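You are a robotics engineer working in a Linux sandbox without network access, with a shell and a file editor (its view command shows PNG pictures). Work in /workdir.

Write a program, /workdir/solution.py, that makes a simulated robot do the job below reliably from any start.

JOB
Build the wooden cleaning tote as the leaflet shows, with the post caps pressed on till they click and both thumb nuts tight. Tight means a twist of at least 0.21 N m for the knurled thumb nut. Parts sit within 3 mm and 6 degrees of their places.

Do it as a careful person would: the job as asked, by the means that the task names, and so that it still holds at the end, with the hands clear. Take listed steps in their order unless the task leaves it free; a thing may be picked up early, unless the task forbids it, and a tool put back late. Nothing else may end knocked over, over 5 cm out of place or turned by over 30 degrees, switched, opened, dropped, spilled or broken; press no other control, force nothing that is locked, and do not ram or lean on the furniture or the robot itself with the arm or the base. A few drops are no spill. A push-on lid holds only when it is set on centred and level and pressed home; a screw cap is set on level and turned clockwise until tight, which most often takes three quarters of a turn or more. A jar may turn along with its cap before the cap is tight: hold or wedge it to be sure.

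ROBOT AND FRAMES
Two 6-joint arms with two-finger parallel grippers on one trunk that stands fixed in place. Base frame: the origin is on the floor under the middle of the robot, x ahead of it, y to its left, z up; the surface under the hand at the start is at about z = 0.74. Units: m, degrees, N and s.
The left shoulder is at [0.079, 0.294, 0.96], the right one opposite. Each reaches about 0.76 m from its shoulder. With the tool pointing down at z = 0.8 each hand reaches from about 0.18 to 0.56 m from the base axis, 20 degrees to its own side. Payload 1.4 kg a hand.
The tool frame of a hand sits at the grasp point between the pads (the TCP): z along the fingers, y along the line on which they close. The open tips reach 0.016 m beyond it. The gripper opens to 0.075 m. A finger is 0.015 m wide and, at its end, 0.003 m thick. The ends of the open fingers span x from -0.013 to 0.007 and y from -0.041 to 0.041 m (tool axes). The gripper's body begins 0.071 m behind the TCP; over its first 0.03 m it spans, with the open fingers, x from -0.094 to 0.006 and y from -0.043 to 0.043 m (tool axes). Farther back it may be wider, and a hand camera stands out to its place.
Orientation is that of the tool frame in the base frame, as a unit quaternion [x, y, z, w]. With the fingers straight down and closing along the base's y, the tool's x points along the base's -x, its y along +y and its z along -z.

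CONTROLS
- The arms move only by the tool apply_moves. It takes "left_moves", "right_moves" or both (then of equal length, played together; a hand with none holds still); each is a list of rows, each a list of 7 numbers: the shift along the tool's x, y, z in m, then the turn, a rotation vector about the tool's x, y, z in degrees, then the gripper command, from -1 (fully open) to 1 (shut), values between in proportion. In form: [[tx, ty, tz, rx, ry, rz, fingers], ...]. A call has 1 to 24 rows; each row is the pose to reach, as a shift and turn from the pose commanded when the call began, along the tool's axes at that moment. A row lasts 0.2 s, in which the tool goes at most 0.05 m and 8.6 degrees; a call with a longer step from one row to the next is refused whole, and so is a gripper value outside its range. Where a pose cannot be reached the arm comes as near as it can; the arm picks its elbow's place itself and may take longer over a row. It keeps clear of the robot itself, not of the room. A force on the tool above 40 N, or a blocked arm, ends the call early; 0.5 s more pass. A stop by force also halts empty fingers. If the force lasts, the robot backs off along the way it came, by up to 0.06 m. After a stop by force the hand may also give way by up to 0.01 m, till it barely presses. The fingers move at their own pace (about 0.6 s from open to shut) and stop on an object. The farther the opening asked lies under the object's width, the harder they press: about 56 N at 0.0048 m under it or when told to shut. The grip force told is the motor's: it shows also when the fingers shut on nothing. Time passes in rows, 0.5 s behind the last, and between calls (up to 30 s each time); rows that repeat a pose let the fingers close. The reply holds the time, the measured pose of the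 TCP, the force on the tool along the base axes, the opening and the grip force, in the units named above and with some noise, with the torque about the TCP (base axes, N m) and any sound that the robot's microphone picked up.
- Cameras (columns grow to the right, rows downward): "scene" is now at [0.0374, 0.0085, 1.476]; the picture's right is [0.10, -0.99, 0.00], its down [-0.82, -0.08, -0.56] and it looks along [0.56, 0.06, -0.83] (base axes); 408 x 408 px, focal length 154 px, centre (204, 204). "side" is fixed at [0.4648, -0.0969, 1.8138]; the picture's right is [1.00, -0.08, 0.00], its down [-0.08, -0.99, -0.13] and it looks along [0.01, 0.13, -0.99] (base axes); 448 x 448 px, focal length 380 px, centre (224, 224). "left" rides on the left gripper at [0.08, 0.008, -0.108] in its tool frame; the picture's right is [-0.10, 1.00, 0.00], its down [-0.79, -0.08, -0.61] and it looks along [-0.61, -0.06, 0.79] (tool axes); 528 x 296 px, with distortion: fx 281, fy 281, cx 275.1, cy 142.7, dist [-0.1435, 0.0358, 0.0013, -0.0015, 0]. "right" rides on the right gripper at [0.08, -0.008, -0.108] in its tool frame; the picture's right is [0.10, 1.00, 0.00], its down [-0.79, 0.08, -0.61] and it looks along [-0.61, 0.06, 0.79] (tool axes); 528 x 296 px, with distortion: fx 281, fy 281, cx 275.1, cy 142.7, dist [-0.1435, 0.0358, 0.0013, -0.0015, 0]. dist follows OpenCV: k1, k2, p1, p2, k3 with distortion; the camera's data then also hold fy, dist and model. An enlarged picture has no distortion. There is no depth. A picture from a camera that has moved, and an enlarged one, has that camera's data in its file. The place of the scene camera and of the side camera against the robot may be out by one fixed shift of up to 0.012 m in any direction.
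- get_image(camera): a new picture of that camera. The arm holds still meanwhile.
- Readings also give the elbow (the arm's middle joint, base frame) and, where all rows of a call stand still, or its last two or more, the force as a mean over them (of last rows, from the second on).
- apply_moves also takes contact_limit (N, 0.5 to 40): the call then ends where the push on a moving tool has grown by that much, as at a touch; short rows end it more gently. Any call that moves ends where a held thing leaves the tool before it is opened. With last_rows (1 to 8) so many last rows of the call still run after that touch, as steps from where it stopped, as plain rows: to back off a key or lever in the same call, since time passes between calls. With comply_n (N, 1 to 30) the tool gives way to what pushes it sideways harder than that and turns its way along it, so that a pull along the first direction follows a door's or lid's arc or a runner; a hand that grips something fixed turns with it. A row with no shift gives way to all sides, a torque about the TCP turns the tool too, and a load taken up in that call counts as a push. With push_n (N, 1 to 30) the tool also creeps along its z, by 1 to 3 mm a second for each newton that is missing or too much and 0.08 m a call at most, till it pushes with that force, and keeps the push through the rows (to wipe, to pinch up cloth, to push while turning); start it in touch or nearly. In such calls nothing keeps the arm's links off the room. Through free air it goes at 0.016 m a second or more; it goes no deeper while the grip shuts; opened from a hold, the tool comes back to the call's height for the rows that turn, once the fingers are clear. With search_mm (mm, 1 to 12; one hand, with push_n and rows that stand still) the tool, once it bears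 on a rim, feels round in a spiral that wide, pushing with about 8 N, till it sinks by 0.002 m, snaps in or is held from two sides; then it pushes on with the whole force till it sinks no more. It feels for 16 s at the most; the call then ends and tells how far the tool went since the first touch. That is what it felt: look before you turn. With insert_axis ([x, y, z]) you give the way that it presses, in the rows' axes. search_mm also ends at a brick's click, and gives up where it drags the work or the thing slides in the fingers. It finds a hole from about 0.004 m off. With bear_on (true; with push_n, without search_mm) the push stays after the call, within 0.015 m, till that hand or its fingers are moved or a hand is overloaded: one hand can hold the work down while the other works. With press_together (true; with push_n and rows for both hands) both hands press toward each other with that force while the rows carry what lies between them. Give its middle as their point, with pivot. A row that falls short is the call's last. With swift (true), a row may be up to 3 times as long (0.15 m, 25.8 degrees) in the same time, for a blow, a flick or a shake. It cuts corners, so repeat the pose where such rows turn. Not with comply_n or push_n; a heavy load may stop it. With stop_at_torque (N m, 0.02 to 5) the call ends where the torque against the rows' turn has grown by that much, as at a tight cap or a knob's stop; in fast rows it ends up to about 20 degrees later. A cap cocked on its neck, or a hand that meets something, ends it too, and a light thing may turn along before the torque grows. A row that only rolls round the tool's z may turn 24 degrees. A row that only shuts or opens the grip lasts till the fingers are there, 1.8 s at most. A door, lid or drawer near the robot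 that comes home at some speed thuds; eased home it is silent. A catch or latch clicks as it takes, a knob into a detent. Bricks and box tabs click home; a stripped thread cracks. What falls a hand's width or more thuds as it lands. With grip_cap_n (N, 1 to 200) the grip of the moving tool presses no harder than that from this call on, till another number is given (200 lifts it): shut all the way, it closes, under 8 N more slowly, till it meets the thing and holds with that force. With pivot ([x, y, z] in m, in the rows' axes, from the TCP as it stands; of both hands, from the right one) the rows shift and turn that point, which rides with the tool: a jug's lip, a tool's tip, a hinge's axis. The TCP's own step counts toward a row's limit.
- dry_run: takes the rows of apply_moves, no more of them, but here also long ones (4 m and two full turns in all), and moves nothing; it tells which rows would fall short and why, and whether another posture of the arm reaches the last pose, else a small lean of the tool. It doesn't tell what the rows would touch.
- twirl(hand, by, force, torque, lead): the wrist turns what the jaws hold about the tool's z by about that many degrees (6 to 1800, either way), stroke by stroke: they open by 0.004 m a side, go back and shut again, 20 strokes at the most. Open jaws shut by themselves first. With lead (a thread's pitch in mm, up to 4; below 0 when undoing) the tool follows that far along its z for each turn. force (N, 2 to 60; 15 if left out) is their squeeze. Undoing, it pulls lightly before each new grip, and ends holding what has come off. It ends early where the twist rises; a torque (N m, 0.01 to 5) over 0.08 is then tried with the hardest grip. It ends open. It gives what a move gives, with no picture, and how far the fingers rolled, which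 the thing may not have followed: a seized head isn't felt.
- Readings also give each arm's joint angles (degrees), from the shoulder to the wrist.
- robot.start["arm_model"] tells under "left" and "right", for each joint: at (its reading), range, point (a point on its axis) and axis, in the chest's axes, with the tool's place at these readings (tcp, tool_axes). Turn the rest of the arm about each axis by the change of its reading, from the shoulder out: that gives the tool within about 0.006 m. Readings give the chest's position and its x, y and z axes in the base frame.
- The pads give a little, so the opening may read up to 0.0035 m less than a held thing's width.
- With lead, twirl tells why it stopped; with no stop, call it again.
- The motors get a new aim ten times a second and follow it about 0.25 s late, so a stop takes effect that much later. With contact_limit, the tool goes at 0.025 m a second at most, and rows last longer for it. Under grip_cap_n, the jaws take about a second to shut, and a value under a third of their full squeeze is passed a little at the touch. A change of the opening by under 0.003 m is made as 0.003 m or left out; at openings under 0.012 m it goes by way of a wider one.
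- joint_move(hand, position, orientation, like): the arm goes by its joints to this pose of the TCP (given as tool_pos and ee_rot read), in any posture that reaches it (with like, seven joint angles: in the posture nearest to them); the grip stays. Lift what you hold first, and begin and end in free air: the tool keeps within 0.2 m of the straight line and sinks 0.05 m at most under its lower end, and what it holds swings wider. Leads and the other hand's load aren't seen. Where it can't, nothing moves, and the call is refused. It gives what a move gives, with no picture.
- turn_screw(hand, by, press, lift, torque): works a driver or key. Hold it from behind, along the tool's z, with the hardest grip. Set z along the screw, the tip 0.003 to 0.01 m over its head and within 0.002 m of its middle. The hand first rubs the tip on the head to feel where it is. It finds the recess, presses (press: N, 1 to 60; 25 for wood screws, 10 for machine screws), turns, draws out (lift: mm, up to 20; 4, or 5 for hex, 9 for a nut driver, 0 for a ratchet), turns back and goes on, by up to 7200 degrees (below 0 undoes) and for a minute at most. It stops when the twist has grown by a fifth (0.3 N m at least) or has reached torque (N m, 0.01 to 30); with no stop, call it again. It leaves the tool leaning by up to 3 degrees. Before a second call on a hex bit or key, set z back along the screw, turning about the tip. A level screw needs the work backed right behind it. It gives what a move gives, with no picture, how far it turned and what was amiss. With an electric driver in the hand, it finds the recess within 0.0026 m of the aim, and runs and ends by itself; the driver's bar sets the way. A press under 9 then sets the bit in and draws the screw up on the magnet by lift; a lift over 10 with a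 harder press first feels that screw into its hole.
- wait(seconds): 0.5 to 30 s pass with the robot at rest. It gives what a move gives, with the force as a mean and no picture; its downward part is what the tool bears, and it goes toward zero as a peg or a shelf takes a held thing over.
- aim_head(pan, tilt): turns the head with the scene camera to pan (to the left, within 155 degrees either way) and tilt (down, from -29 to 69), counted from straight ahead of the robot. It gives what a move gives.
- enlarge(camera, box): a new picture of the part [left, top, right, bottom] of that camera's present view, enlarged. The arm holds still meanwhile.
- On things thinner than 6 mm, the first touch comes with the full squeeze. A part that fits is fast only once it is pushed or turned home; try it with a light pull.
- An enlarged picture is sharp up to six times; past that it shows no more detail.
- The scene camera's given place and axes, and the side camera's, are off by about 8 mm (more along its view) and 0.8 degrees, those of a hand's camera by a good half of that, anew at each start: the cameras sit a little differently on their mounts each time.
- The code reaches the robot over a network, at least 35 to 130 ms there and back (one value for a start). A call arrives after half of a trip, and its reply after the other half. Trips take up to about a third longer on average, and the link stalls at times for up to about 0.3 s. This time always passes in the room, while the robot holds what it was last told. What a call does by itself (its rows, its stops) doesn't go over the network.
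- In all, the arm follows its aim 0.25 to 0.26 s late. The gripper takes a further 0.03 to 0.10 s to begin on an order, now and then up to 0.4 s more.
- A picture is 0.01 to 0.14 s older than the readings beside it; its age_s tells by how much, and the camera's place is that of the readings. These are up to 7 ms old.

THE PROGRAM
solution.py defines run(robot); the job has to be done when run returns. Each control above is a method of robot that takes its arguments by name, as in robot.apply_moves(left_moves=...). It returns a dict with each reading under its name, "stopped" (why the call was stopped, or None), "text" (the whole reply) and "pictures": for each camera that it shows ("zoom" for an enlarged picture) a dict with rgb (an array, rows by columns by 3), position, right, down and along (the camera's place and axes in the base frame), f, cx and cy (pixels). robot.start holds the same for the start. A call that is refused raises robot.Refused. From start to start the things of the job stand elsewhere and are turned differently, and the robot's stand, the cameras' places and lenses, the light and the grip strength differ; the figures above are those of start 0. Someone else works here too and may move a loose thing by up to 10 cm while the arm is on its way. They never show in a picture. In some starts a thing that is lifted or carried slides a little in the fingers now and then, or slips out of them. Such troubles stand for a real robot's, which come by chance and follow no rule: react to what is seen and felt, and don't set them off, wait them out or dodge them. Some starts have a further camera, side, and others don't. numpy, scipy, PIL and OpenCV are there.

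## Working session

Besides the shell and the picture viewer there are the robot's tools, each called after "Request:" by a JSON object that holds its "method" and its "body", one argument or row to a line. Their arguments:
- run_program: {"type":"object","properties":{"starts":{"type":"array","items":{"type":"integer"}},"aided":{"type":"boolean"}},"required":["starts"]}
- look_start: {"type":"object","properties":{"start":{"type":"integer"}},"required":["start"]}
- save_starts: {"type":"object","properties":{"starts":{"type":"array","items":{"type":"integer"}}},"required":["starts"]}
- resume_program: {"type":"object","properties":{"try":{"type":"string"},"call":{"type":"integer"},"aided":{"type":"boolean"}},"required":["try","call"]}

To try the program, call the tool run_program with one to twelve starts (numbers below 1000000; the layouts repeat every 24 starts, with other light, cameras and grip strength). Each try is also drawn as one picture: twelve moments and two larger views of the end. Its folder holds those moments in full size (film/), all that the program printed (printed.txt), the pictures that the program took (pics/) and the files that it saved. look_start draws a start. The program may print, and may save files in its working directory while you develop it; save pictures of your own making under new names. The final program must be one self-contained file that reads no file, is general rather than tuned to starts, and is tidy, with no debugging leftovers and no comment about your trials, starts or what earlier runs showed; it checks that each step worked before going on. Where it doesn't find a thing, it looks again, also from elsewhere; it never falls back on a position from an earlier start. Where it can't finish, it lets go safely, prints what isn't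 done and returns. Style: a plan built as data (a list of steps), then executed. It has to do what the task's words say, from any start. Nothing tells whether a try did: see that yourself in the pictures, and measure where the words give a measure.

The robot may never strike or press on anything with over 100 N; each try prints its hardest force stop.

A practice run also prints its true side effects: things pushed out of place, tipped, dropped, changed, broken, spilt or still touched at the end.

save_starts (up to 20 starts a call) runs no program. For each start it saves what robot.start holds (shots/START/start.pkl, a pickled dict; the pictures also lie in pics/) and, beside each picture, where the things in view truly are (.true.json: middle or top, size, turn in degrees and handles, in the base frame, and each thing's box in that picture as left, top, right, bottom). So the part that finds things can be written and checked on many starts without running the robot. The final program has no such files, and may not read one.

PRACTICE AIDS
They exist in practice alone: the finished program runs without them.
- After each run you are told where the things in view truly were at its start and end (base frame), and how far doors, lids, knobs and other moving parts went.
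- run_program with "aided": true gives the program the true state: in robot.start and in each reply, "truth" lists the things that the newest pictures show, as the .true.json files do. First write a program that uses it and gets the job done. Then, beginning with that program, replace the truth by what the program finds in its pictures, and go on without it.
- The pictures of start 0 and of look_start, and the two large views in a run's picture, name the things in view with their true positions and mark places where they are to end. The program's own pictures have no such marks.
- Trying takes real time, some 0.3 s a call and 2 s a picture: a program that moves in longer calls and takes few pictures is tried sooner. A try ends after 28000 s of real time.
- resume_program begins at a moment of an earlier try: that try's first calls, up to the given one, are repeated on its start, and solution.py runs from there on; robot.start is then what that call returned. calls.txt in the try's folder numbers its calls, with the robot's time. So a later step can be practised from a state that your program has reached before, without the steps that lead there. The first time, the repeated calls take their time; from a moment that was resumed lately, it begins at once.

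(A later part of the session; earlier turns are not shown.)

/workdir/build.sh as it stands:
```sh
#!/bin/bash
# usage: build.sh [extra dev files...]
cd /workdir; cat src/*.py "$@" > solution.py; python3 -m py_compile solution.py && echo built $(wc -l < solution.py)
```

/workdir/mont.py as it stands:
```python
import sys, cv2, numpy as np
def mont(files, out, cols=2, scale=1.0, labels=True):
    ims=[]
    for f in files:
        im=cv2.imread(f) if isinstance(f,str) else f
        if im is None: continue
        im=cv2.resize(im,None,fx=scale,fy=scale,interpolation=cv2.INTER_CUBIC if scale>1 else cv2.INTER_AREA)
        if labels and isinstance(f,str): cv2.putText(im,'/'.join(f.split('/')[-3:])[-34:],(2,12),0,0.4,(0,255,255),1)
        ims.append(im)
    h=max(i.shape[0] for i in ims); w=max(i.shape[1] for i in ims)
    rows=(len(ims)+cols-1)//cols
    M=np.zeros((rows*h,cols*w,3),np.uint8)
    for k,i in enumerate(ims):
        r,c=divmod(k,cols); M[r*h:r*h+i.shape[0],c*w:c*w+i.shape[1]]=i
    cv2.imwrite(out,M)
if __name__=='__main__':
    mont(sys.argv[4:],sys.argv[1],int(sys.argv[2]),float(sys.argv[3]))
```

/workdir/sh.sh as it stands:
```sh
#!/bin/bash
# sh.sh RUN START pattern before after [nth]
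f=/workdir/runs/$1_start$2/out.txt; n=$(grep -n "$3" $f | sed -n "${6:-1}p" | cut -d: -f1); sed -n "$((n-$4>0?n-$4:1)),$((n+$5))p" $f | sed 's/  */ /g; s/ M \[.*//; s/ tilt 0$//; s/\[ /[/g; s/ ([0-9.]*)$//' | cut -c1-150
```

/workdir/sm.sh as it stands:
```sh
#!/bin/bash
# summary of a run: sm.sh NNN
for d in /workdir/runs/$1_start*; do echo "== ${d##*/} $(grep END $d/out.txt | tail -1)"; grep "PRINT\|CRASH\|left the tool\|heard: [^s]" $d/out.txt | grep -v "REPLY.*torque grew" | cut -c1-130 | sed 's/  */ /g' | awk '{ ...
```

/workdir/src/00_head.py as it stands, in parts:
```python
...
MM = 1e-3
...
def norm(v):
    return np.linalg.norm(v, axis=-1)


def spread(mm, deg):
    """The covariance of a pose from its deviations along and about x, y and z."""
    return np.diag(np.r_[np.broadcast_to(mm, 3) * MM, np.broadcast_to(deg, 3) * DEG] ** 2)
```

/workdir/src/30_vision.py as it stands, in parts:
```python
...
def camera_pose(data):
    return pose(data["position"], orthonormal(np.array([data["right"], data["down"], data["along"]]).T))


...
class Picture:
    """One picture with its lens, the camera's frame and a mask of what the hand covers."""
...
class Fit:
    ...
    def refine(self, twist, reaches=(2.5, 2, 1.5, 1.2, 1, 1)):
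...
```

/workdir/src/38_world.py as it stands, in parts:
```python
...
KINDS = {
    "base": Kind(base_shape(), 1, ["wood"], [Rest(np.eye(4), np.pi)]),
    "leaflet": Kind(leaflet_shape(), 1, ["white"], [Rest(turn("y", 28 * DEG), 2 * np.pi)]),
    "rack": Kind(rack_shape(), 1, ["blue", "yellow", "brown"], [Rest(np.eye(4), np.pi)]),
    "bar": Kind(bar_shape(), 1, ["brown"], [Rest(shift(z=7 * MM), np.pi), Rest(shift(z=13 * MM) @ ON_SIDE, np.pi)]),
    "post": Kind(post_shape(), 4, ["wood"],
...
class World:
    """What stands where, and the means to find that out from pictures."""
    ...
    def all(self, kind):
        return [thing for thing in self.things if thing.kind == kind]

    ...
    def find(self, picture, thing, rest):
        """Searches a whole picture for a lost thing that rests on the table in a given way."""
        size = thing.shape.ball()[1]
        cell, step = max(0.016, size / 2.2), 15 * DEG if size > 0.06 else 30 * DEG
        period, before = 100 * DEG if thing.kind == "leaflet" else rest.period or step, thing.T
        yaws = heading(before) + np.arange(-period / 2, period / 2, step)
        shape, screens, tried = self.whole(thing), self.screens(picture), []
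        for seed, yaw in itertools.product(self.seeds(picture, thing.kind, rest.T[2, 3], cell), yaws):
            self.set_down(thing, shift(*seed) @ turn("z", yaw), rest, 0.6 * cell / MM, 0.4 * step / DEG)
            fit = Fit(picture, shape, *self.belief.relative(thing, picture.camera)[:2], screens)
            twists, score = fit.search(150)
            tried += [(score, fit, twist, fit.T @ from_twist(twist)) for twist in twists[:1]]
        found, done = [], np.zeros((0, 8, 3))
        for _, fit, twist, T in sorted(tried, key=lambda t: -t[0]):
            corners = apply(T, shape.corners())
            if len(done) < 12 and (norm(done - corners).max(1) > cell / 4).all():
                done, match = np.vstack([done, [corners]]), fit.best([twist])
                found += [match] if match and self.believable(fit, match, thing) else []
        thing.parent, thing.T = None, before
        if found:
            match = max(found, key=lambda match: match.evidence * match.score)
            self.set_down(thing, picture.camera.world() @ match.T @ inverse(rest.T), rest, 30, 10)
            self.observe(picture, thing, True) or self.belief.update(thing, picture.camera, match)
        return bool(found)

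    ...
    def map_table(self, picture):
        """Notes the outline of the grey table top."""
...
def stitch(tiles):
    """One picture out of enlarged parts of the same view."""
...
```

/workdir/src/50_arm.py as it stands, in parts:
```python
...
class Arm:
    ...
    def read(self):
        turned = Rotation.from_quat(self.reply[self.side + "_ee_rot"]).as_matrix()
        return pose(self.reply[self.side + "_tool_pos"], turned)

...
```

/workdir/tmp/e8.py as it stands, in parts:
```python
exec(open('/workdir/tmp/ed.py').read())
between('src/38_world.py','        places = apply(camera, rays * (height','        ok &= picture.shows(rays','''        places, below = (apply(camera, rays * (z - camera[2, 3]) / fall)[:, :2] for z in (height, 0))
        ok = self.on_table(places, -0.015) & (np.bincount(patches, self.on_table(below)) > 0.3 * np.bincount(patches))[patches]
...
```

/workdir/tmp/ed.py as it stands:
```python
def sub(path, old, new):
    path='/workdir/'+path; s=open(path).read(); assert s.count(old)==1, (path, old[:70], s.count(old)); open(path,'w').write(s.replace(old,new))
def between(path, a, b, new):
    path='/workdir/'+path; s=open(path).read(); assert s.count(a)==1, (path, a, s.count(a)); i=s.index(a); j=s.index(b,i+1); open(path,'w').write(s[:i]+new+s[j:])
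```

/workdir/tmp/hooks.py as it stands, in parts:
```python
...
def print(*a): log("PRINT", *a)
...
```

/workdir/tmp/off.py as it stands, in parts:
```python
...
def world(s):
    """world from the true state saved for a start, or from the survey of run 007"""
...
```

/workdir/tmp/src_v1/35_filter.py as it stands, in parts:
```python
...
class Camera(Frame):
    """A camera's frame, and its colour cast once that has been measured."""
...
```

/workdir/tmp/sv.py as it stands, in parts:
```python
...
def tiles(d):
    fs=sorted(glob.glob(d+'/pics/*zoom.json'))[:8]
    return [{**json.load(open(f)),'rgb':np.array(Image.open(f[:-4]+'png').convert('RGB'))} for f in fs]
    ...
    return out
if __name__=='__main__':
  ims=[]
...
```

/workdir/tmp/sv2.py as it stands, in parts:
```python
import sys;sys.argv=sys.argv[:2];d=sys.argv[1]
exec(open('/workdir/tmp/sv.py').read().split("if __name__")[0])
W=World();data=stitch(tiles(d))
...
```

```bash
cd /workdir && cat > tmp/e9.py <<'E'
exec(open('/workdir/tmp/ed.py').read())
sub('src/38_world.py','cell, step = max(0.016, size / 2.2),','cell, step = np.clip(size / 2.2, 0.016, 0.05),')
sub('src/38_world.py','len(done) < 12 and (norm(done - corners).max(1) > cell / 4).all()','len(done) < 16 and (norm(done - corners).max(1) > 4 * MM).all()')
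E
python3 tmp/e9.py; cat > tmp/sv3.py <<'E'
import sys;args=sys.argv[1:]
exec(open('/workdir/tmp/sv.py').read().split("if __name__")[0])
for d in args:
    data=stitch(tiles(d));line=d[-8:];t0=time.time()
    for rep in range(3):
        W=World();W.head=Camera(W.belief,W.floor,camera_pose(data),spread((6,6,9),.6));pic=Picture(data,W.head);W.map_table(pic)
        for k in ('base','leaflet','rack'):
            t=W.all(k)[0]
            if W.find(pic,t,KINDS[k].rests[0]):
                fit=W.fit(pic,t,True);m=fit.refine(np.zeros(6));line+=' %s%d/%.2f'%(k[0],t.world()[0,3]*1e3,m.score)
            else: line+=' %s-NONE'%k[0]
        line+=' |'
    print(line,'%.0fs'%((time.time()-t0)/3),flush=True)
E
(OMP_NUM_THREADS=1 python3 tmp/sv3.py runs/015_start{0,1,2,6} runs/014_start3 > tmp/o1.txt &  OMP_NUM_THREADS=1 python3 tmp/sv3.py runs/015_start{4,7,8,10} runs/014_start5; wait; cat tmp/o1.txt)
```

```text
5_start4 b546/0.81 l659/0.91 r563/0.77 | b546/0.81 l659/0.91 r563/0.77 | b546/0.81 l659/0.91 r563/0.77 | 14s
5_start7 b519/0.82 l652/0.93 r560/0.75 | b519/0.82 l652/0.93 r561/0.75 | b519/0.82 l652/0.93 r561/0.75 | 14s
5_start8 b550/0.89 l598/0.93 r405/0.84 | b550/0.89 l598/0.92 r405/0.84 | b550/0.89 l598/0.93 r405/0.84 | 10s
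_start10 b516/0.87 l655/0.94 r559/0.81 | b516/0.87 l655/0.94 r559/0.81 | b516/0.87 l655/0.95 r560/0.81 | 9s
4_start5 b423/0.87 l554/0.90 r387/0.83 | b423/0.87 l554/0.90 r387/0.83 | b423/0.87 l554/0.90 r388/0.83 | 12s
5_start0 b564/0.87 l632/0.95 r462/0.84 | b564/0.87 l632/0.95 r462/0.84 | b564/0.87 l632/0.95 r462/0.84 | 13s
5_start1 b486/0.85 l598/0.94 r528/0.83 | b486/0.84 l597/0.94 r528/0.84 | b486/0.84 l597/0.94 r528/0.84 | 15s
5_start2 b400/0.88 l606/0.91 r436/0.78 | b400/0.88 l606/0.91 r436/0.78 | b400/0.88 l606/0.91 r436/0.78 | 10s
5_start6 b411/0.81 l542/0.88 r408/0.80 | b411/0.81 l542/0.88 r408/0.80 | b411/0.81 l542/0.88 r408/0.80 | 10s
4_start3 b472/0.85 l606/0.95 r456/0.87 | b472/0.85 l606/0.95 r456/0.87 | b472/0.85 l606/0.95 r456/0.87 | 11s
```

```bash
cd /workdir && ./build.sh tmp/hooks.py
```

```text
built 2348
```

Request:
{"method": "run_program", "body": {
  "starts": [0,1,2,3,4,5,6,7,9,10,11],
  "aided": true
}}

```text
start 0: the program ran to its end; ended at 1209 s after 738 calls; force stops 0; side effects: none; picture: runs/018_start0/film.png
truly, at the start (base frame, m): tote base middle [0.555, 0.201, 0.834], turned 174.0 degrees; grooved post middle [0.477, -0.415, 0.78], turned -153.0 degrees; grooved post middle [0.426, 0.074, 0.78], turned 12.0 degrees; grooved post middle [0.38, -0.198, 0.78], turned 14.0 degrees; grooved post middle [0.405, -0.099, 0.78], turned -70.0 degrees; tote panel middle [0.352, 0.427, 0.783], turned -106.0 degrees; tote panel middle [0.417, 0.408, 0.783], turned -106.0 degrees; tote panel middle [0.45, 0.399, 0.783], turned -106.0 degrees; tote panel middle [0.548, 0.37, 0.783], turned -106.0 degrees; tote panel middle [0.385, 0.418, 0.783], turned -106.0 degrees; tote panel middle [0.515, 0.38, 0.783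], turned -106.0 degrees; tote panel middle [0.482, 0.389, 0.783], turned -106.0 degrees; handle bar middle [0.354, 0.063, 0.747], turned -12.0 degrees; post cap middle [0.572, -0.044, 0.751], turned -98.0 degrees; post cap middle [0.323, -0.157, 0.751], turned 132.0 degrees; post cap middle [0.522, 0.03, 0.751], turned -33.0 degrees
truly, at the end (base frame, m): tote base middle [0.384, 0.085, 0.834], turned -95.0 degrees; grooved post middle [0.429, -0.03, 0.79], turned -5.0 degrees; grooved post middle [0.339, 0.199, 0.79], turned 83.0 degrees; grooved post middle [0.319, -0.02, 0.79], turned -5.0 degrees; grooved post middle [0.449, 0.189, 0.79], turned -4.0 degrees; tote panel middle [0.491, 0.388, 0.78], turned 74.0 degrees; tote panel middle [0.324, 0.035, 0.792], turned 85.0 degrees; tote panel middle [0.444, 0.134, 0.792], turned 84.0 degrees; tote panel middle [0.334, 0.144, 0.792], turned 85.0 degrees; tote panel middle [0.385, 0.417, 0.783], turned -106.0 degrees; tote panel middle [0.516, 0.38, 0.783], turned -106.0 degrees; tote panel middle [0.384, 0.085, 0.792], turned 175.0 degrees; handle bar middle [0.37, 0.545, 0.747], turned 92.0 degrees; post cap middle [0.572, -0.044, 0.751], turned -98.0 degrees; post cap middle [0.323, -0.157, 0.751], turned 132.0 degrees; post cap middle [0.522, 0.03, 0.751], turned -33.0 degrees

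start 1: the program ran to its end; ended at 2020 s after 1293 calls; force stops 0; side effects: none; picture: runs/018_start1/film.png
truly, at the start (base frame, m): tote base middle [0.486, 0.09, 0.834], turned 86.0 degrees; grooved post middle [0.408, -0.159, 0.78], turned 142.0 degrees; grooved post middle [0.432, -0.236, 0.78], turned 118.0 degrees; grooved post middle [0.322, -0.232, 0.78], turned -141.0 degrees; grooved post middle [0.498, -0.184, 0.78], turned 175.0 degrees; tote panel middle [0.423, 0.412, 0.783], turned -95.0 degrees; tote panel middle [0.491, 0.407, 0.783], turned -95.0 degrees; tote panel middle [0.525, 0.404, 0.783], turned -95.0 degrees; tote panel middle [0.627, 0.396, 0.783], turned -95.0 degrees; tote panel middle [0.457, 0.409, 0.783], turned -95.0 degrees; tote panel middle [0.593, 0.398, 0.783], turned -95.0 degrees; tote panel middle [0.559, 0.401, 0.783], turned -95.0 degrees; handle bar middle [0.36, 0.233, 0.747], turned -174.0 degrees; post cap middle [0.268, -0.244, 0.751], turned 22.0 degrees; post cap middle [0.522, -0.126, 0.751], turned -98.0 degrees; post cap middle [0.546, -0.176, 0.751], turned 121.0 degrees
truly, at the end (base frame, m): tote base middle [0.391, 0.091, 0.834], turned 87.0 degrees; grooved post middle [0.439, -0.022, 0.79], turned 87.0 degrees; grooved post middle [0.342, 0.204, 0.79], turned 87.0 degrees; grooved post middle [0.329, -0.016, 0.79], turned 177.0 degrees; grooved post middle [0.452, 0.197, 0.79], turned 178.0 degrees; tote panel middle [0.332, 0.039, 0.792], turned 86.0 degrees; tote panel middle [0.449, 0.142, 0.792], turned -93.0 degrees; tote panel middle [0.34, 0.149, 0.792], turned -93.0 degrees; tote panel middle [0.442, 0.033, 0.792], turned 86.0 degrees; tote panel middle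 [0.397, 0.2, 0.792], turned 176.0 degrees; tote panel middle [0.384, -0.019, 0.792], turned 177.0 degrees; tote panel middle [0.391, 0.091, 0.792], turned 177.0 degrees; handle bar middle [0.391, 0.091, 0.912], turned -94.0 degrees; post cap middle [0.439, -0.022, 0.841], turned 106.0 degrees; post cap middle [0.342, 0.204, 0.841], turned 91.0 degrees; post cap middle [0.33, -0.016, 0.841], turned 56.0 degrees

start 2: the program ran to its end; ended at 490 s after 345 calls; force stops 0; side effects: wc panel0 is still touched; picture: runs/018_start2/film.png
truly, at the start (base frame, m): tote base middle [0.399, -0.01, 0.834], turned 89.0 degrees; grooved post middle [0.323, -0.423, 0.78], turned -146.0 degrees; grooved post middle [0.384, -0.198, 0.78], turned 112.0 degrees; grooved post middle [0.253, -0.213, 0.78], turned 57.0 degrees; grooved post middle [0.354, -0.252, 0.78], turned 90.0 degrees; tote panel middle [0.33, 0.225, 0.783], turned -90.0 degrees; tote panel middle [0.398, 0.225, 0.783], turned -90.0 degrees; tote panel middle [0.432, 0.225, 0.783], turned -90.0 degrees; tote panel middle [0.534, 0.224, 0.783], turned -90.0 degrees; tote panel middle [0.364, 0.225, 0.783], turned -90.0 degrees; tote panel middle [0.5, 0.225, 0.783], turned -90.0 degrees; tote panel middle [0.466, 0.225, 0.783], turned -90.0 degrees; handle bar middle [0.626, -0.034, 0.747], turned -83.0 degrees; post cap middle [0.546, -0.406, 0.751], turned 32.0 degrees; post cap middle [0.252, -0.323, 0.751], turned 106.0 degrees; post cap middle [0.555, -0.295, 0.751], turned -140.0 degrees
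truly, at the end (base frame, m): tote base middle [0.359, -0.074, 0.834], turned 104.0 degrees; grooved post middle [0.385, 0.046, 0.79], turned -75.0 degrees; grooved post middle [0.279, 0.018, 0.79], turned 104.0 degrees; grooved post middle [0.333, -0.194, 0.79], turned 14.0 degrees; grooved post middle [0.44, -0.167, 0.79], turned 104.0 degrees; tote panel middle [0.423, -0.112, 0.982], turned -76.0 degrees; tote panel middle [0.398, 0.225, 0.783], turned -90.0 degrees; tote panel middle [0.432, 0.225, 0.783], turned -90.0 degrees; tote panel middle [0.534, 0.224, 0.783], turned -90.0 degrees; tote panel middle [0.364, 0.225, 0.783], turned -90.0 degrees; tote panel middle [0.5, 0.225, 0.783], turned -90.0 degrees; tote panel middle [0.359, -0.074, 0.792], turned 14.0 degrees; handle bar middle [0.626, -0.034, 0.747], turned -83.0 degrees; post cap middle [0.546, -0.406, 0.751], turned 32.0 degrees; post cap middle [0.252, -0.323, 0.751], turned 106.0 degrees; post cap middle [0.555, -0.295, 0.751], turned -140.0 degrees

start 3: the program ran to its end; ended at 2384 s after 1560 calls; force stops 0; side effects: none; picture: runs/018_start3/film.png
truly, at the start (base frame, m): tote base middle [0.479, 0.013, 0.834], turned 95.0 degrees; grooved post middle [0.486, -0.489, 0.78], turned -111.0 degrees; grooved post middle [0.529, -0.252, 0.78], turned -130.0 degrees; grooved post middle [0.314, -0.208, 0.78], turned 140.0 degrees; grooved post middle [0.457, -0.2, 0.78], turned 98.0 degrees; tote panel middle [0.359, 0.313, 0.783], turned -102.0 degrees; tote panel middle [0.426, 0.299, 0.783], turned -102.0 degrees; tote panel middle [0.459, 0.292, 0.783], turned -102.0 degrees; tote panel middle [0.559, 0.27, 0.783], turned -102.0 degrees; tote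 panel middle [0.392, 0.306, 0.783], turned -102.0 degrees; tote panel middle [0.525, 0.277, 0.783], turned -102.0 degrees; tote panel middle [0.492, 0.285, 0.783], turned -102.0 degrees; handle bar middle [0.286, 0.026, 0.747], turned -142.0 degrees; post cap middle [0.431, -0.429, 0.751], turned 93.0 degrees; post cap middle [0.369, -0.353, 0.751], turned -153.0 degrees; post cap middle [0.269, -0.259, 0.751], turned -66.0 degrees
truly, at the end (base frame, m): tote base middle [0.326, 0.007, 0.834], turned 95.0 degrees; grooved post middle [0.262, 0.112, 0.79], turned -85.0 degrees; grooved post middle [0.372, 0.121, 0.79], turned -84.0 degrees; grooved post middle [0.279, -0.107, 0.79], turned -175.0 degrees; grooved post middle [0.389, -0.099, 0.79], turned 94.0 degrees; tote panel middle [0.275, -0.052, 0.792], turned 94.0 degrees; tote panel middle [0.376, 0.066, 0.792], turned 94.0 degrees; tote panel middle [0.384, -0.044, 0.792], turned 94.0 degrees; tote panel middle [0.267, 0.058, 0.792], turned 94.0 degrees; tote panel middle [0.317, 0.116, 0.792], turned -176.0 degrees; tote panel middle [0.333, -0.103, 0.792], turned -176.0 degrees; tote panel middle [0.325, 0.007, 0.792], turned -176.0 degrees; handle bar middle [0.325, 0.007, 0.912], turned -86.0 degrees; post cap middle [0.262, 0.112, 0.841], turned 82.0 degrees; post cap middle [0.279, -0.107, 0.841], turned 121.0 degrees; post cap middle [0.389, -0.099, 0.841], turned -139.0 degrees

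start 4: the program ran to its end; ended at 1364 s after 963 calls; force stops 0; side effects: none; picture: runs/018_start4/film.png
truly, at the start (base frame, m): tote base middle [0.54, -0.034, 0.834], turned -88.0 degrees; grooved post middle [0.658, 0.041, 0.78], turned -107.0 degrees; grooved post middle [0.458, -0.302, 0.78], turned 176.0 degrees; grooved post middle [0.39, -0.103, 0.78], turned -78.0 degrees; grooved post middle [0.488, -0.384, 0.78], turned -35.0 degrees; tote panel middle [0.449, 0.269, 0.783], turned -79.0 degrees; tote panel middle [0.516, 0.282, 0.783], turned -79.0 degrees; tote panel middle [0.549, 0.289, 0.783], turned -79.0 degrees; tote panel middle [0.649, 0.308, 0.783], turned -79.0 degrees; tote panel middle [0.483, 0.275, 0.783], turned -79.0 degrees; tote panel middle [0.616, 0.302, 0.783], turned -79.0 degrees; tote panel middle [0.583, 0.295, 0.783], turned -79.0 degrees; handle bar middle [0.396, -0.229, 0.747], turned 91.0 degrees; post cap middle [0.579, -0.433, 0.751], turned -68.0 degrees; post cap middle [0.341, -0.11, 0.751], turned 133.0 degrees; post cap middle [0.341, -0.323, 0.751], turned -89.0 degrees
truly, at the end (base frame, m): tote base middle [0.345, 0.022, 0.834], turned -86.0 degrees; grooved post middle [0.393, 0.135, 0.79], turned 4.0 degrees; grooved post middle [0.407, -0.085, 0.79], turned -176.0 degrees; grooved post middle [0.297, -0.092, 0.79], turned -176.0 degrees; grooved post middle [0.282, 0.127, 0.79], turned 4.0 degrees; tote panel middle [0.404, -0.03, 0.792], turned -86.0 degrees; tote panel middle [0.396, 0.08, 0.792], turned -86.0 degrees; tote panel middle [0.293, -0.036, 0.792], turned -86.0 degrees; tote panel middle [0.286, 0.073, 0.792], turned 94.0 degrees; tote panel middle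 [0.351, -0.089, 0.792], turned 4.0 degrees; tote panel middle [0.338, 0.13, 0.792], turned 4.0 degrees; tote panel middle [0.344, 0.021, 0.792], turned -177.0 degrees; handle bar middle [0.345, 0.022, 0.912], turned 93.0 degrees; post cap middle [0.283, 0.128, 0.841], turned -6.0 degrees; post cap middle [0.392, 0.135, 0.841], turned 65.0 degrees; post cap middle [0.297, -0.092, 0.841], turned -116.0 degrees

start 5: the program ran to its end; ended at 1572 s after 1027 calls; force stops 0; side effects: none; picture: runs/018_start5/film.png
truly, at the start (base frame, m): tote base middle [0.426, 0.154, 0.834], turned -89.0 degrees; grooved post middle [0.375, -0.326, 0.78], turned -78.0 degrees; grooved post middle [0.376, -0.096, 0.78], turned 69.0 degrees; grooved post middle [0.487, -0.244, 0.78], turned -103.0 degrees; grooved post middle [0.226, 0.013, 0.78], turned 45.0 degrees; tote panel middle [0.285, 0.366, 0.783], turned -92.0 degrees; tote panel middle [0.353, 0.363, 0.783], turned -92.0 degrees; tote panel middle [0.387, 0.362, 0.783], turned -92.0 degrees; tote panel middle [0.489, 0.357, 0.783], turned -92.0 degrees; tote panel middle [0.319, 0.365, 0.783], turned -92.0 degrees; tote panel middle [0.455, 0.359, 0.783], turned -92.0 degrees; tote panel middle [0.421, 0.36, 0.783], turned -92.0 degrees; handle bar middle [0.252, 0.146, 0.747], turned -1.0 degrees; post cap middle [0.495, -0.368, 0.751], turned -49.0 degrees; post cap middle [0.378, -0.425, 0.751], turned -33.0 degrees; post cap middle [0.472, -0.056, 0.751], turned 149.0 degrees
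truly, at the end (base frame, m): tote base middle [0.37, 0.121, 0.834], turned -105.0 degrees; grooved post middle [0.346, 0.241, 0.79], turned 165.0 degrees; grooved post middle [0.395, 0.001, 0.79], turned 165.0 degrees; grooved post middle [0.289, 0.029, 0.79], turned -107.0 degrees; grooved post middle [0.452, 0.213, 0.79], turned -15.0 degrees; tote panel middle [0.331, 0.188, 0.792], turned -105.0 degrees; tote panel middle [0.437, 0.16, 0.792], turned -105.0 degrees; tote panel middle [0.409, 0.054, 0.792], turned 75.0 degrees; tote panel middle [0.303, 0.082, 0.792], turned 75.0 degrees; tote panel middle [0.341, 0.015, 0.792], turned 165.0 degrees; tote panel middle [0.398, 0.227, 0.792], turned 165.0 degrees; tote panel middle [0.37, 0.121, 0.792], turned 165.0 degrees; handle bar middle [0.37, 0.121, 0.912], turned -105.0 degrees; post cap middle [0.452, 0.213, 0.841], turned -64.0 degrees; post cap middle [0.346, 0.241, 0.841], turned 134.0 degrees; post cap middle [0.395, 0.0, 0.841], turned -31.0 degrees

start 6: the program ran to its end; ended at 1013 s after 613 calls; force stops 0; side effects: none; picture: runs/018_start6/film.png
truly, at the start (base frame, m): tote base middle [0.411, 0.065, 0.834], turned 91.0 degrees; grooved post middle [0.24, -0.094, 0.78], turned 67.0 degrees; grooved post middle [0.397, -0.15, 0.78], turned -76.0 degrees; grooved post middle [0.48, -0.214, 0.78], turned 70.0 degrees; grooved post middle [0.264, -0.146, 0.78], turned -64.0 degrees; tote panel middle [0.302, 0.358, 0.783], turned -100.0 degrees; tote panel middle [0.369, 0.346, 0.783], turned -100.0 degrees; tote panel middle [0.402, 0.34, 0.783], turned -100.0 degrees; tote panel middle [0.503, 0.323, 0.783], turned -100.0 degrees; tote panel middle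 [0.335, 0.352, 0.783], turned -100.0 degrees; tote panel middle [0.469, 0.329, 0.783], turned -100.0 degrees; tote panel middle [0.436, 0.335, 0.783], turned -100.0 degrees; handle bar middle [0.259, 0.051, 0.747], turned -21.0 degrees; post cap middle [0.187, -0.088, 0.751], turned -24.0 degrees; post cap middle [0.494, -0.405, 0.751], turned -136.0 degrees; post cap middle [0.43, -0.21, 0.751], turned 166.0 degrees
truly, at the end (base frame, m): tote base middle [0.395, 0.1, 0.834], turned 62.0 degrees; grooved post middle [0.295, 0.03, 0.79], turned -27.0 degrees; grooved post middle [0.4, 0.223, 0.79], turned -29.0 degrees; grooved post middle [0.496, 0.171, 0.79], turned -27.0 degrees; tote panel middle [0.373, 0.175, 0.792], turned -119.0 degrees; tote panel middle [0.47, 0.122, 0.792], turned -119.0 degrees; tote panel middle [0.32, 0.079, 0.792], turned 61.0 degrees; tote panel middle [0.418, 0.026, 0.792], turned 61.0 degrees; tote panel middle [0.448, 0.196, 0.792], turned 152.0 degrees; tote panel middle [0.344, 0.003, 0.792], turned 152.0 degrees; tote panel middle [0.396, 0.1, 0.792], turned 152.0 degrees; handle bar middle [0.259, 0.051, 0.747], turned -21.0 degrees; post cap middle [0.187, -0.088, 0.751], turned -24.0 degrees; post cap middle [0.494, -0.405, 0.751], turned -136.0 degrees; post cap middle [0.391, -0.023, 0.841], turned -58.0 degrees; post cap middle [0.295, 0.03, 0.841], turned 85.0 degrees

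start 7: the program ran to its end; ended at 1844 s after 1178 calls; force stops 0; side effects: none; picture: runs/018_start7/film.png
truly, at the start (base frame, m): tote base middle [0.521, 0.039, 0.834], turned -91.0 degrees; grooved post middle [0.362, -0.265, 0.78], turned 122.0 degrees; grooved post middle [0.485, -0.135, 0.78], turned 37.0 degrees; grooved post middle [0.505, -0.291, 0.78], turned -89.0 degrees; grooved post middle [0.357, 0.024, 0.78], turned -103.0 degrees; tote panel middle [0.462, 0.339, 0.783], turned -76.0 degrees; tote panel middle [0.528, 0.356, 0.783], turned -76.0 degrees; tote panel middle [0.561, 0.365, 0.783], turned -76.0 degrees; tote panel middle [0.66, 0.39, 0.783], turned -76.0 degrees; tote panel middle [0.495, 0.348, 0.783], turned -76.0 degrees; tote panel middle [0.627, 0.382, 0.783], turned -76.0 degrees; tote panel middle [0.594, 0.373, 0.783], turned -76.0 degrees; handle bar middle [0.36, 0.198, 0.747], turned -136.0 degrees; post cap middle [0.431, -0.246, 0.751], turned 172.0 degrees; post cap middle [0.616, -0.306, 0.751], turned 80.0 degrees; post cap middle [0.32, 0.086, 0.751], turned -154.0 degrees
truly, at the end (base frame, m):

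start 9: the program ran to its end; ended at 627 s after 426 calls; force stops 0; side effects: none; picture: runs/018_start9/film.png
truly, at the start (base frame, m): tote base middle [0.396, 0.187, 0.834], turned 3.0 degrees; grooved post middle [0.212, -0.213, 0.78], turned 172.0 degrees; grooved post middle [0.184, 0.056, 0.78], turned 6.0 degrees; grooved post middle [0.242, -0.026, 0.78], turned -144.0 degrees; grooved post middle [0.438, 0.071, 0.78], turned 2.0 degrees; tote panel middle [0.188, 0.426, 0.783], turned -89.0 degrees; tote panel middle [0.256, 0.426, 0.783], turned -89.0 degrees; tote panel middle [0.29, 0.427, 0.783], turned -89.0 degrees; tote panel middle [0.392, 0.428, 0.783], turned -89.0 degrees; tote panel middle [0.222, 0.426, 0.783], turned -89.0 degrees; tote panel middle [0.358, 0.428, 0.783], turned -89.0 degrees; tote panel middle [0.324, 0.427, 0.783], turned -89.0 degrees; handle bar middle [0.244, 0.314, 0.747], turned 88.0 degrees; post cap middle [0.359, 0.016, 0.751], turned 119.0 degrees; post cap middle [0.363, -0.096, 0.751], turned -28.0 degrees; post cap middle [0.366, -0.203, 0.751], turned -124.0 degrees
truly, at the end (base frame, m): tote base middle [0.396, 0.187, 0.834], turned 3.0 degrees; grooved post middle [0.289, 0.126, 0.79], turned 3.0 degrees; grooved post middle [0.284, 0.236, 0.79], turned 93.0 degrees; grooved post middle [0.508, 0.137, 0.79], turned -87.0 degrees; grooved post middle [0.504, 0.247, 0.79], turned 3.0 degrees; tote panel middle [0.188, 0.426, 0.783], turned -89.0 degrees; tote panel middle [0.339, 0.239, 0.792], turned -177.0 degrees; tote panel middle [0.454, 0.134, 0.792], turned -178.0 degrees; tote panel middle [0.449, 0.244, 0.792], turned -177.0 degrees; tote panel middle [0.343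, 0.129, 0.792], turned -177.0 degrees; tote panel middle [0.506, 0.191, 0.792], turned -88.0 degrees; tote panel middle [0.396, 0.187, 0.792], turned 93.0 degrees; handle bar middle [0.244, 0.314, 0.747], turned 88.0 degrees; post cap middle [0.359, 0.016, 0.751], turned 119.0 degrees; post cap middle [0.363, -0.096, 0.751], turned -28.0 degrees; post cap middle [0.366, -0.203, 0.751], turned -124.0 degrees

start 10: the program ran to its end; ended at 1806 s after 1171 calls; force stops 0; side effects: none; picture: runs/018_start10/film.png
truly, at the start (base frame, m): tote base middle [0.51, 0.13, 0.834], turned -90.0 degrees; grooved post middle [0.67, 0.092, 0.78], turned -129.0 degrees; grooved post middle [0.346, 0.119, 0.78], turned -39.0 degrees; grooved post middle [0.3, -0.107, 0.78], turned -21.0 degrees; grooved post middle [0.645, 0.199, 0.78], turned 5.0 degrees; tote panel middle [0.46, 0.418, 0.783], turned -117.0 degrees; tote panel middle [0.52, 0.386, 0.783], turned -117.0 degrees; tote panel middle [0.551, 0.371, 0.783], turned -117.0 degrees; tote panel middle [0.641, 0.324, 0.783], turned -117.0 degrees; tote panel middle [0.49, 0.402, 0.783], turned -117.0 degrees; tote panel middle [0.611, 0.339, 0.783], turned -117.0 degrees; tote panel middle [0.581, 0.355, 0.783], turned -117.0 degrees; handle bar middle [0.339, 0.24, 0.747], turned -18.0 degrees; post cap middle [0.501, -0.232, 0.751], turned 113.0 degrees; post cap middle [0.388, -0.126, 0.751], turned 178.0 degrees; post cap middle [0.502, -0.373, 0.751], turned -38.0 degrees
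truly, at the end (base frame, m): tote base middle [0.408, 0.106, 0.834], turned -106.0 degrees; grooved post middle [0.431, -0.014, 0.79], turned -106.0 degrees; grooved post middle [0.386, 0.227, 0.79], turned -16.0 degrees; grooved post middle [0.491, 0.197, 0.79], turned 74.0 degrees; grooved post middle [0.326, 0.016, 0.79], turned -16.0 degrees; tote panel middle [0.341, 0.069, 0.792], turned 74.0 degrees; tote panel middle [0.476, 0.144, 0.792], turned -105.0 degrees; tote panel middle [0.371, 0.175, 0.792], turned -106.0 degrees; tote panel middle [0.446, 0.039, 0.792], turned 74.0 degrees; tote panel middle [0.378, 0.001, 0.792], turned 164.0 degrees; tote panel middle [0.438, 0.212, 0.792], turned 164.0 degrees; tote panel middle [0.409, 0.106, 0.792], turned 164.0 degrees; handle bar middle [0.409, 0.106, 0.912], turned 74.0 degrees; post cap middle [0.491, 0.197, 0.841], turned -34.0 degrees; post cap middle [0.386, 0.227, 0.841], turned 132.0 degrees; post cap middle [0.431, -0.015, 0.841], turned 96.0 degrees

start 11: the program ran to its end; ended at 1307 s after 827 calls; force stops 0; side effects: none; picture: runs/018_start11/film.png
truly, at the start (base frame, m): tote base middle [0.468, 0.039, 0.834], turned 170.0 degrees; grooved post middle [0.196, -0.378, 0.752], turned 178.0 degrees; grooved post middle [0.201, -0.342, 0.78], turned -117.0 degrees; grooved post middle [0.269, 0.033, 0.78], turned 69.0 degrees; grooved post middle [0.471, -0.252, 0.78], turned 172.0 degrees; tote panel middle [0.33, 0.284, 0.783], turned -105.0 degrees; tote panel middle [0.395, 0.267, 0.783], turned -105.0 degrees; tote panel middle [0.428, 0.258, 0.783], turned -105.0 degrees; tote panel middle [0.527, 0.232, 0.783], turned -105.0 degrees; tote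 panel middle [0.362, 0.275, 0.783], turned -105.0 degrees; tote panel middle [0.494, 0.241, 0.783], turned -105.0 degrees; tote panel middle [0.461, 0.249, 0.783], turned -105.0 degrees; handle bar middle [0.218, -0.08, 0.747], turned 63.0 degrees; post cap middle [0.463, -0.2, 0.751], turned 115.0 degrees; post cap middle [0.217, -0.162, 0.751], turned -163.0 degrees; post cap middle [0.438, -0.389, 0.751], turned -97.0 degrees
truly, at the end (base frame, m): tote base middle [0.382, 0.031, 0.834], turned -103.0 degrees; grooved post middle [0.411, -0.089, 0.79], turned 167.0 degrees; grooved post middle [0.303, -0.063, 0.79], turned -103.0 degrees; grooved post middle [0.354, 0.15, 0.79], turned 76.0 degrees; grooved post middle [0.461, 0.125, 0.79], turned 168.0 degrees; tote panel middle [0.316, -0.01, 0.792], turned -104.0 degrees; tote panel middle [0.423, -0.035, 0.792], turned -103.0 degrees; tote panel middle [0.341, 0.096, 0.792], turned 77.0 degrees; tote panel middle [0.448, 0.071, 0.792], turned 77.0 degrees; tote panel middle [0.356, -0.076, 0.792], turned 166.0 degrees; tote panel middle [0.407, 0.137, 0.792], turned -13.0 degrees; tote panel middle [0.382, 0.031, 0.792], turned -13.0 degrees; handle bar middle [0.218, -0.08, 0.747], turned 63.0 degrees; post cap middle [0.463, -0.2, 0.751], turned 115.0 degrees; post cap middle [0.217, -0.162, 0.751], turned -163.0 degrees; post cap middle [0.438, -0.389, 0.751], turned -97.0 degrees
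```

```bash
cd /workdir; ./sm.sh 018 9 | cut -c1-120
```

```text
== 018_start0 [ 738 1209] END real 1514 cpu 104
[ 342 550] PRINT put in the white side panel 1: the panel does not go in
[ 363 597] PRINT put in the white side panel 1: the arm was at the end of its reach
[ 390 634] PRINT put in the white side panel 1: something holds the hand back
[ 444 728] PRINT put in the white side panel 1: the panel does not go in
[ 652 1076] PRINT put in the white side panel 3: something holds the hand back
[ 725 1190] PRINT put in the white side panel 4: the panel stands otherwise than was thought
[ 726 1194] PRINT put in the white side panel 4: no panel can be brought to its place
[ 730 1198] PRINT put in the white side panel 4: the arm was at the end of its reach
[ 731 1199] PRINT put in the white side panel 4: no panel can be brought to its place
== 018_start1 [1293 2020] END real 2477 cpu 178
[ 321 483] PRINT put in the yellow divider: the panel cannot be made out
[ 381 569] PRINT put in the white side panel 1: something holds the hand back
[ 548 822] PRINT put in the white side panel 2: something holds the hand back
[1293 2020] PRINT The tote is built.
== 018_start10 [1171 1806] END real 2267 cpu 159
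[ 450 652] PRINT put in the white side panel 3: something holds the hand back
[ 789 1122] PRINT put in the handle bar: the bar stands otherwise than was thought
[1171 1806] PRINT The tote is built.
== 018_start11 [ 827 1307] END real 1580 cpu 124
[ 255 412] PRINT put in the corner post 4: the post stands otherwise than was thought
[ 445 684] PRINT put in the white side panel 3: something holds the hand back
[ 570 864] PRINT put in the white side panel 4: something holds the hand back
[ 802 1215] PRINT put in the post cap 1: the arm was stopped in row 13 (left hand): the arm was blocked (arm near the ro
[ 804 1221] PRINT put in the post cap 1: the arm was at the end of its reach
[ 827 1307] PRINT Not done: put in the post cap 1; put in the post cap 2; put in the post cap 3; put in the post cap 4; 
== 018_start2 [ 345  490] END real 734 cpu 77
[ 331 476] PRINT put in the white side panel 1: something holds the hand back
[ 332 478] PRINT put in the white side panel 1: a place is out of reach
[ 335 482] PRINT put in the white side panel 1: the arm was at the end of its reach
[ 336 483] PRINT put in the white side panel 1: a place is out of reach
[ 337 484] PRINT put in the white side panel 1: the arm was at the end of its reach
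[ 338 485] PRINT put in the white side panel 1: a place is out of reach
[ 339 486] PRINT put in the white side panel 1: the arm was at the end of its reach
[ 340 486] PRINT put in the white side panel 1: a place is out of reach
[ 342 488] PRINT put in the white side panel 1: the arm was at the end of its reach
== 018_start3 [1560 2384] END real 2818 cpu 191
[ 335 500] PRINT put in the white side panel 1: something holds the hand back
[ 742 1128] PRINT put in the white side panel 2: something holds the hand back
[1560 2384] PRINT The tote is built.
== 018_start4 [ 963 1364] END real 1711 cpu 149
[ 388 578] PRINT put in the white side panel 1: something holds the hand back
[ 519 774] PRINT put in the white side panel 2: something holds the hand back
[ 780 1124] PRINT put in the post cap 3: something has been moved
[ 950 1354] PRINT screw on the thumb nut 1: something holds the hand back
[ 951 1355] PRINT screw on the thumb nut 1: the arm was at the end of its reach
[ 962 1363] PRINT let go: the arm was at the end of its reach
[ 963 1364] PRINT Not done: screw on the thumb nut 1; screw on the thumb nut 2; put the rack back; take the hands clear
== 018_start5 [1027 1572] END real 2028 cpu 141
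[1027 1572] PRINT The tote is built.
== 018_start6 [ 613 1013] END real 1264 cpu 120
[ 581 911] PRINT put in the post cap 3: the arm was at the end of its reach
[ 612 1011] PRINT let go: the arm was at the end of its reach
[ 613 1013] PRINT Not done: put in the post cap 3; put in the post cap 4; put in the handle bar; screw on the thumb nut 
== 018_start7 [1178 1844] END real 2227 cpu 167
[ 224 366] REPLY apply_moves stopped in row 23 (right hand): the held thing left the tool; the commanded pose is now the
[ 224 366] PRINT put in the corner post 2: the arm was stopped in row 23 (right hand): the held thing left the tool; the
[ 493 746] PRINT put in the white side panel 3: the panel stands otherwise than was thought
[ 605 895] PRINT put in the blue end panel 2: the panel stands otherwise than was thought
[1178 1844] PRINT The tote is built.
== 018_start9 [ 426  627] END real 910 cpu 75
[ 413 609] PRINT put in the blue end panel 2: no blue end panel 2 is to be seen
[ 426 627] PRINT Not done: put in the blue end panel 2; put in the post cap 1; put in the post cap 2; put in the post ca
```

```bash
cd /workdir && for s in 0 2 4 6 11; do grep "REPLY.*\(out of reach\|blocked\)" runs/018_start$s/out.txt | head -2 | cut -c1-330 | sed "s/^/$s /; s/out of reach, approached as far as the arm can//"; done; echo; ./sh.sh 018 3 "holds the hand back" 16 1; ./sh.sh 018 10 "holds the hand back" 14 1
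```

```text
0 [ 363  597] REPLY apply_moves None ['left hand : row 10 (row 10: joint 4 at its end (1 is at the shoulder); short by 0.004 m and 0.0 degrees)']
0 [ 364  598] REPLY apply_moves None ['left hand : row 1 (row 1: joint 4 at its end (1 is at the shoulder); short by 0.006 m and 0.0 degrees)']
2 [ 335  482] REPLY apply_moves None ['right hand : row 1 (row 1: joint 4 at its end (1 is at the shoulder); short by 0.005 m and 0.0 degrees)']
2 [ 337  484] REPLY apply_moves None ['right hand : row 1 (row 1: joint 4 at its end (1 is at the shoulder); short by 0.004 m and 0.0 degrees)']
4 [ 951 1355] REPLY apply_moves None ['right hand : row 4 (row 4: joint 4 at its end (1 is at the shoulder); short by 0.005 m and 0.0 degrees)']
4 [ 952 1356] REPLY apply_moves None ['right hand : row 1 (row 1: joint 4 at its end (1 is at the shoulder); short by 0.005 m and 0.0 degrees)']
6 [ 581  911] REPLY apply_moves None ["left hand : row 1 (row 1: the arm would meet the robot's body; short by 0.007 m and 1.0 degrees)"]
6 [ 583  919] REPLY apply_moves None ["left hand : row 18 (row 18: the arm would meet the robot's body; short by 0.008 m and 1.0 degrees)"]
11 [ 802 1215] REPLY apply_moves stopped in row 13 (left hand): the arm was blocked (arm near the robot's body); the commanded pose is now the measured one ["stopped in row 13 (left hand): the arm was blocked (arm near the robot's body); the commanded pose is now the measured one"]
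11 [ 804 1221] REPLY apply_moves None ["left hand : row 12 (row 12: the arm would meet the robot's body; short by 0.008 m and 1.0 degrees)"]

[322 481] settle True [0.3 0.4 -0.1]
[323 482] grip 3.6
[324 482] see#126 panel True s0.79 e189 su8 tier0/2 white d [-1.4 0. 3.5 -0.4 -1.9 -0.1] err [7.5 -10.4 2.2]
[326 485] see#127 panel True s0.66 e172 su2 tier0/2 white d [-0.2 0.5 0.1 0. 0. 0.4] err [6.2 -11.5 1.5]
[326 485] route room 29 mid 39 15 via [0 10 82 60 -8 -34 -55 16 70 68 1 0]
[328 492] .29 [14.7 0.8 106.9 14.7 0.9 107.3] lag [-0.2 1. -7.3] F [8.3 -7.6 1.7]
[328 492] swing l p[391. -51. 925.] q[-48. 50. 45. 76. 4. 41.]
[329 492] see#128 base True s0.76 e746 su6 tier0/1 wood d [0.2 5.2 2.7 0.4 -0.1 0.1] err [7.3 -7.4 2. ]
[330 492] see#129 panel True s0.84 e94 su6 tier0/2 white d [-0.9 0.3 1. 0. -0.2 0.1] err [7.7 -5.3 4.1] tilt 2
[330 492] see#130 base True s0.78 e775 su1 tier0/1 wood d [-0.3 -0.1 -0.2 -0.1 0.1 -0. ] err [7.4 -7.4 2. ]
[331 495] .3 [13.5 -1.1 91.8 13.5 -1. 91.7] lag [0.9 -0.2 -0.5] F [6.7 -8.7 3. ]
[331 495] settle True [-1.1 0.2 0.8 -1. 0.2 0.7]
[332 496] .4 [12.3 0.8 87.9 12.2 0.1 91.5] lag [-0.2 9.6 -4.7] F [-1.1 -2.8 2.1]
[333 497] .1 [10.9 2.4 87.5 10.8 1.4 91.4] lag [-1.9 15.5 -8.2] F [-3.6 0.4 2.8]
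[334 498] .1 [8.5 1.8 87.8 8.4 1.2 90.6] lag [-3.2 20.1 -11.7] F [-7.9 5.1 1.3]
[335 500] .5 [11. 2.9 88.5 10.9 1.9 92.5] lag [-1.1 1.7 -0.9] F [6.9 -7.1 4.4]
[335 500] PRINT put in the white side panel 1: something holds the hand back
[336 501] recover missing []
[440 643] .3 [-12.5 1.1 92.2 -12.5 1.4 91.8] lag [0.7 -1.1 -1. ] F [-0.2 -0.3 1.9]
[441 644] .1 [-12.8 1.7 90.8 -12.8 2.3 91. ] lag [1.5 -2.1 -0.6] F [1.6 -2.7 -0.4]
[442 645] .1 [-13. 0.4 88.3 -13. 0.5 88.4] lag [1.2 -2.6 2. ] F [-3.5 3.5 -0.8]
[442 645] settle True [-0.2 0.8 -2.7 -0.3 0.8 -2.6]
[443 646] .3 [-7. -0.8 79.8 -7. -0.5 80.4] lag [0.7 6.8 2.9] F [3. -4.6 -0.9]
[444 647] .1 [-6.1 -0.4 80.5 -6.1 -0.5 82. ] lag [1.2 10.2 4.1] F [-1.9 -1.6 -1.5]
[445 648] .1 [-5.7 -0.6 81.6 -5.7 -0.3 83.5] lag [2. 13.2 4.3] F [-4.6 1.5 -0.5]
[446 649] .1 [-5.5 -1. 81.9 -5.5 -0.4 84. ] lag [2.4 16.2 4.5] F [0. -4.4 -2.7]
[447 649] .1 [-5. -1.8 83.4 -5. -1.8 85.5] lag [1.9 18.9 3.4] F [-1.6 -0.9 -1.8]
[447 649] settle False [0.3 -5.3 0.4 0.4 -5.3 2.5]
[448 649] see#171 panel True s0.88 e66 su4 tier1/2 white d [0.3 -0.2 -2. -0.3 0.5 -0.2] err [-7.7 -5.5 1.9] tilt 6
[448 649] see#172 base True s0.80 e1423 su3 tier0/1 wood d [4. 1.4 0.6 0.2 -0.4 0.1] err [-3.7 -4.2 3.4]
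[449 651] .1 [-7.8 -2.8 81.2 -7.8 -2.4 83.2] lag [1.6 24. 1.6] F [1. -6.4 0.5]
[450 652] .5 [-11.6 -4.9 80.4 -11.6 -4.3 83.2] lag [-0.9 3.7 0.5] F [0.5 -0.3 0.5]
[450 652] PRINT put in the white side panel 3: something holds the hand back
[451 654] recover missing []
```

```bash
cd /workdir && ./sh.sh 018 6 "REPLY.*out of reach" 12 12 | cut -c1-140; echo; ./sh.sh 018 11 "REPLY.*blocked" 6 14 | cut -c1-140
```

```text
[572 887] .4 [-0.1 -0.3 0.5] lag [3.1 0.8 -0.1] F [-2.2 -1.6 -0.6]
[573 888] grip 43.7
[574 890] STEP put in the post cap 3 real 1182 cpu 110
[574 890] carry inf None
[574 890] ferry cap 13.5 left [330. -110.]
[574 890] route room 29 mid 40 40 via [5 24 86 70 0 33 -40 10 97 72 0 16]
[576 898] swing r p[80. -515. 978.] q[-85. -4. 108. 73. 0. 2.]
[576 898] route room 40 mid 40 4 via [21 13 103 55 12 37 -35 11 76 69 28 56]
[578 909] swing l p[190. -89. 815.] q[-60. 52. 71. 71. 43. 87.]
[579 909] see#207 cap True s0.49 e67 su11 tier0/3 brown d [-4.6 -1.3 2.6 -0.1 0.6 -0.2] err [-7.2 0.2 -1.3]
[579 909] see bar None
[580 909] see#209 cap True s0.52 e142 su2 tier0/1 brown d [0.5 0.4 0.5 -0. 0.1 0.1] err [-7.2 0.1 -1.3]
[581 911] REPLY apply_moves None ["left hand out of reach, approached as far as the arm can: row 1 (row 1: the arm would meet the robot's bo
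[581 911] PRINT put in the post cap 3: the arm was at the end of its reach
[582 913] recover missing []
[582 913] carry inf None
[582 913] ferry cap 13.4 left [330. -110.]
[582 913] route room 11 mid 27 4 via [-44 41 59 78 38 93 -59 53 47 76 39 74]
[583 919] REPLY apply_moves None ["left hand out of reach, approached as far as the arm can: row 18 (row 18: the arm would meet the robot's 
[583 919] PRINT put in the post cap 3: the arm was at the end of its reach
[584 922] recover missing []
[584 922] carry inf None
[584 922] ferry cap 13.4 left [330. -110.]
[584 922] route room 12 mid 28 4 via [-56 28 79 79 42 105 -52 45 65 77 39 54]
[585 928] REPLY apply_moves None ["left hand out of reach, approached as far as the arm can: row 21 (row 21: the arm would meet the robot's 

[801 1211] see#291 base True s0.72 e889 su1 tier0/1 white d [-0.8 -2. 1.1 -0.3 0.4 0.5] err [-10.3 6.9 1. ]
[801 1211] see#292 panel True s0.90 e200 su3 tier0/1 blue d [0.8 0.6 1. -0.3 0.1 -0.4] err [-6.6 6.3 1.3]
[801 1211] check_seat panel [0.6 -0.8 1. ] err [-6.6 6.3 1.3] tilt 0
[801 1211] STEP put in the post cap 1 real 1515 cpu 120
[801 1211] carry 1.4 left
[801 1211] route room 40 mid 21 6 via [-60 29 75 55 6 19 -66 48 74 43 6 19]
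[802 1215] REPLY apply_moves stopped in row 13 (left hand): the arm was blocked (arm near the robot's body); the commanded pose is now the m
[802 1215] PRINT put in the post cap 1: the arm was stopped in row 13 (left hand): the arm was blocked (arm near the robot's body); the comm
[803 1218] recover missing []
[803 1218] carry 1.4 left
[803 1218] route room 40 mid 27 6 via [-59 55 46 73 8 22 -67 42 75 38 -1 17]
[804 1221] REPLY apply_moves None ["left hand out of reach, approached as far as the arm can: row 12 (row 12: the arm would meet the robot's
[804 1221] PRINT put in the post cap 1: the arm was at the end of its reach
[805 1224] recover missing []
[805 1224] carry 1.4 left
[805 1224] route room 40 mid 29 6 via [-79 34 46 78 -1 33 -65 46 63 59 3 30]
[806 1228] REPLY apply_moves None ["left hand out of reach, approached as far as the arm can: row 17 (row 17: the arm would meet the robot's
[806 1228] PRINT put in the post cap 1: the arm was at the end of its reach
[807 1232] recover missing []
[807 1232] carry 1.5 left
[807 1232] route room 40 mid 31 6 via [-60 18 81 68 11 3 -65 44 65 52 6 39]
```

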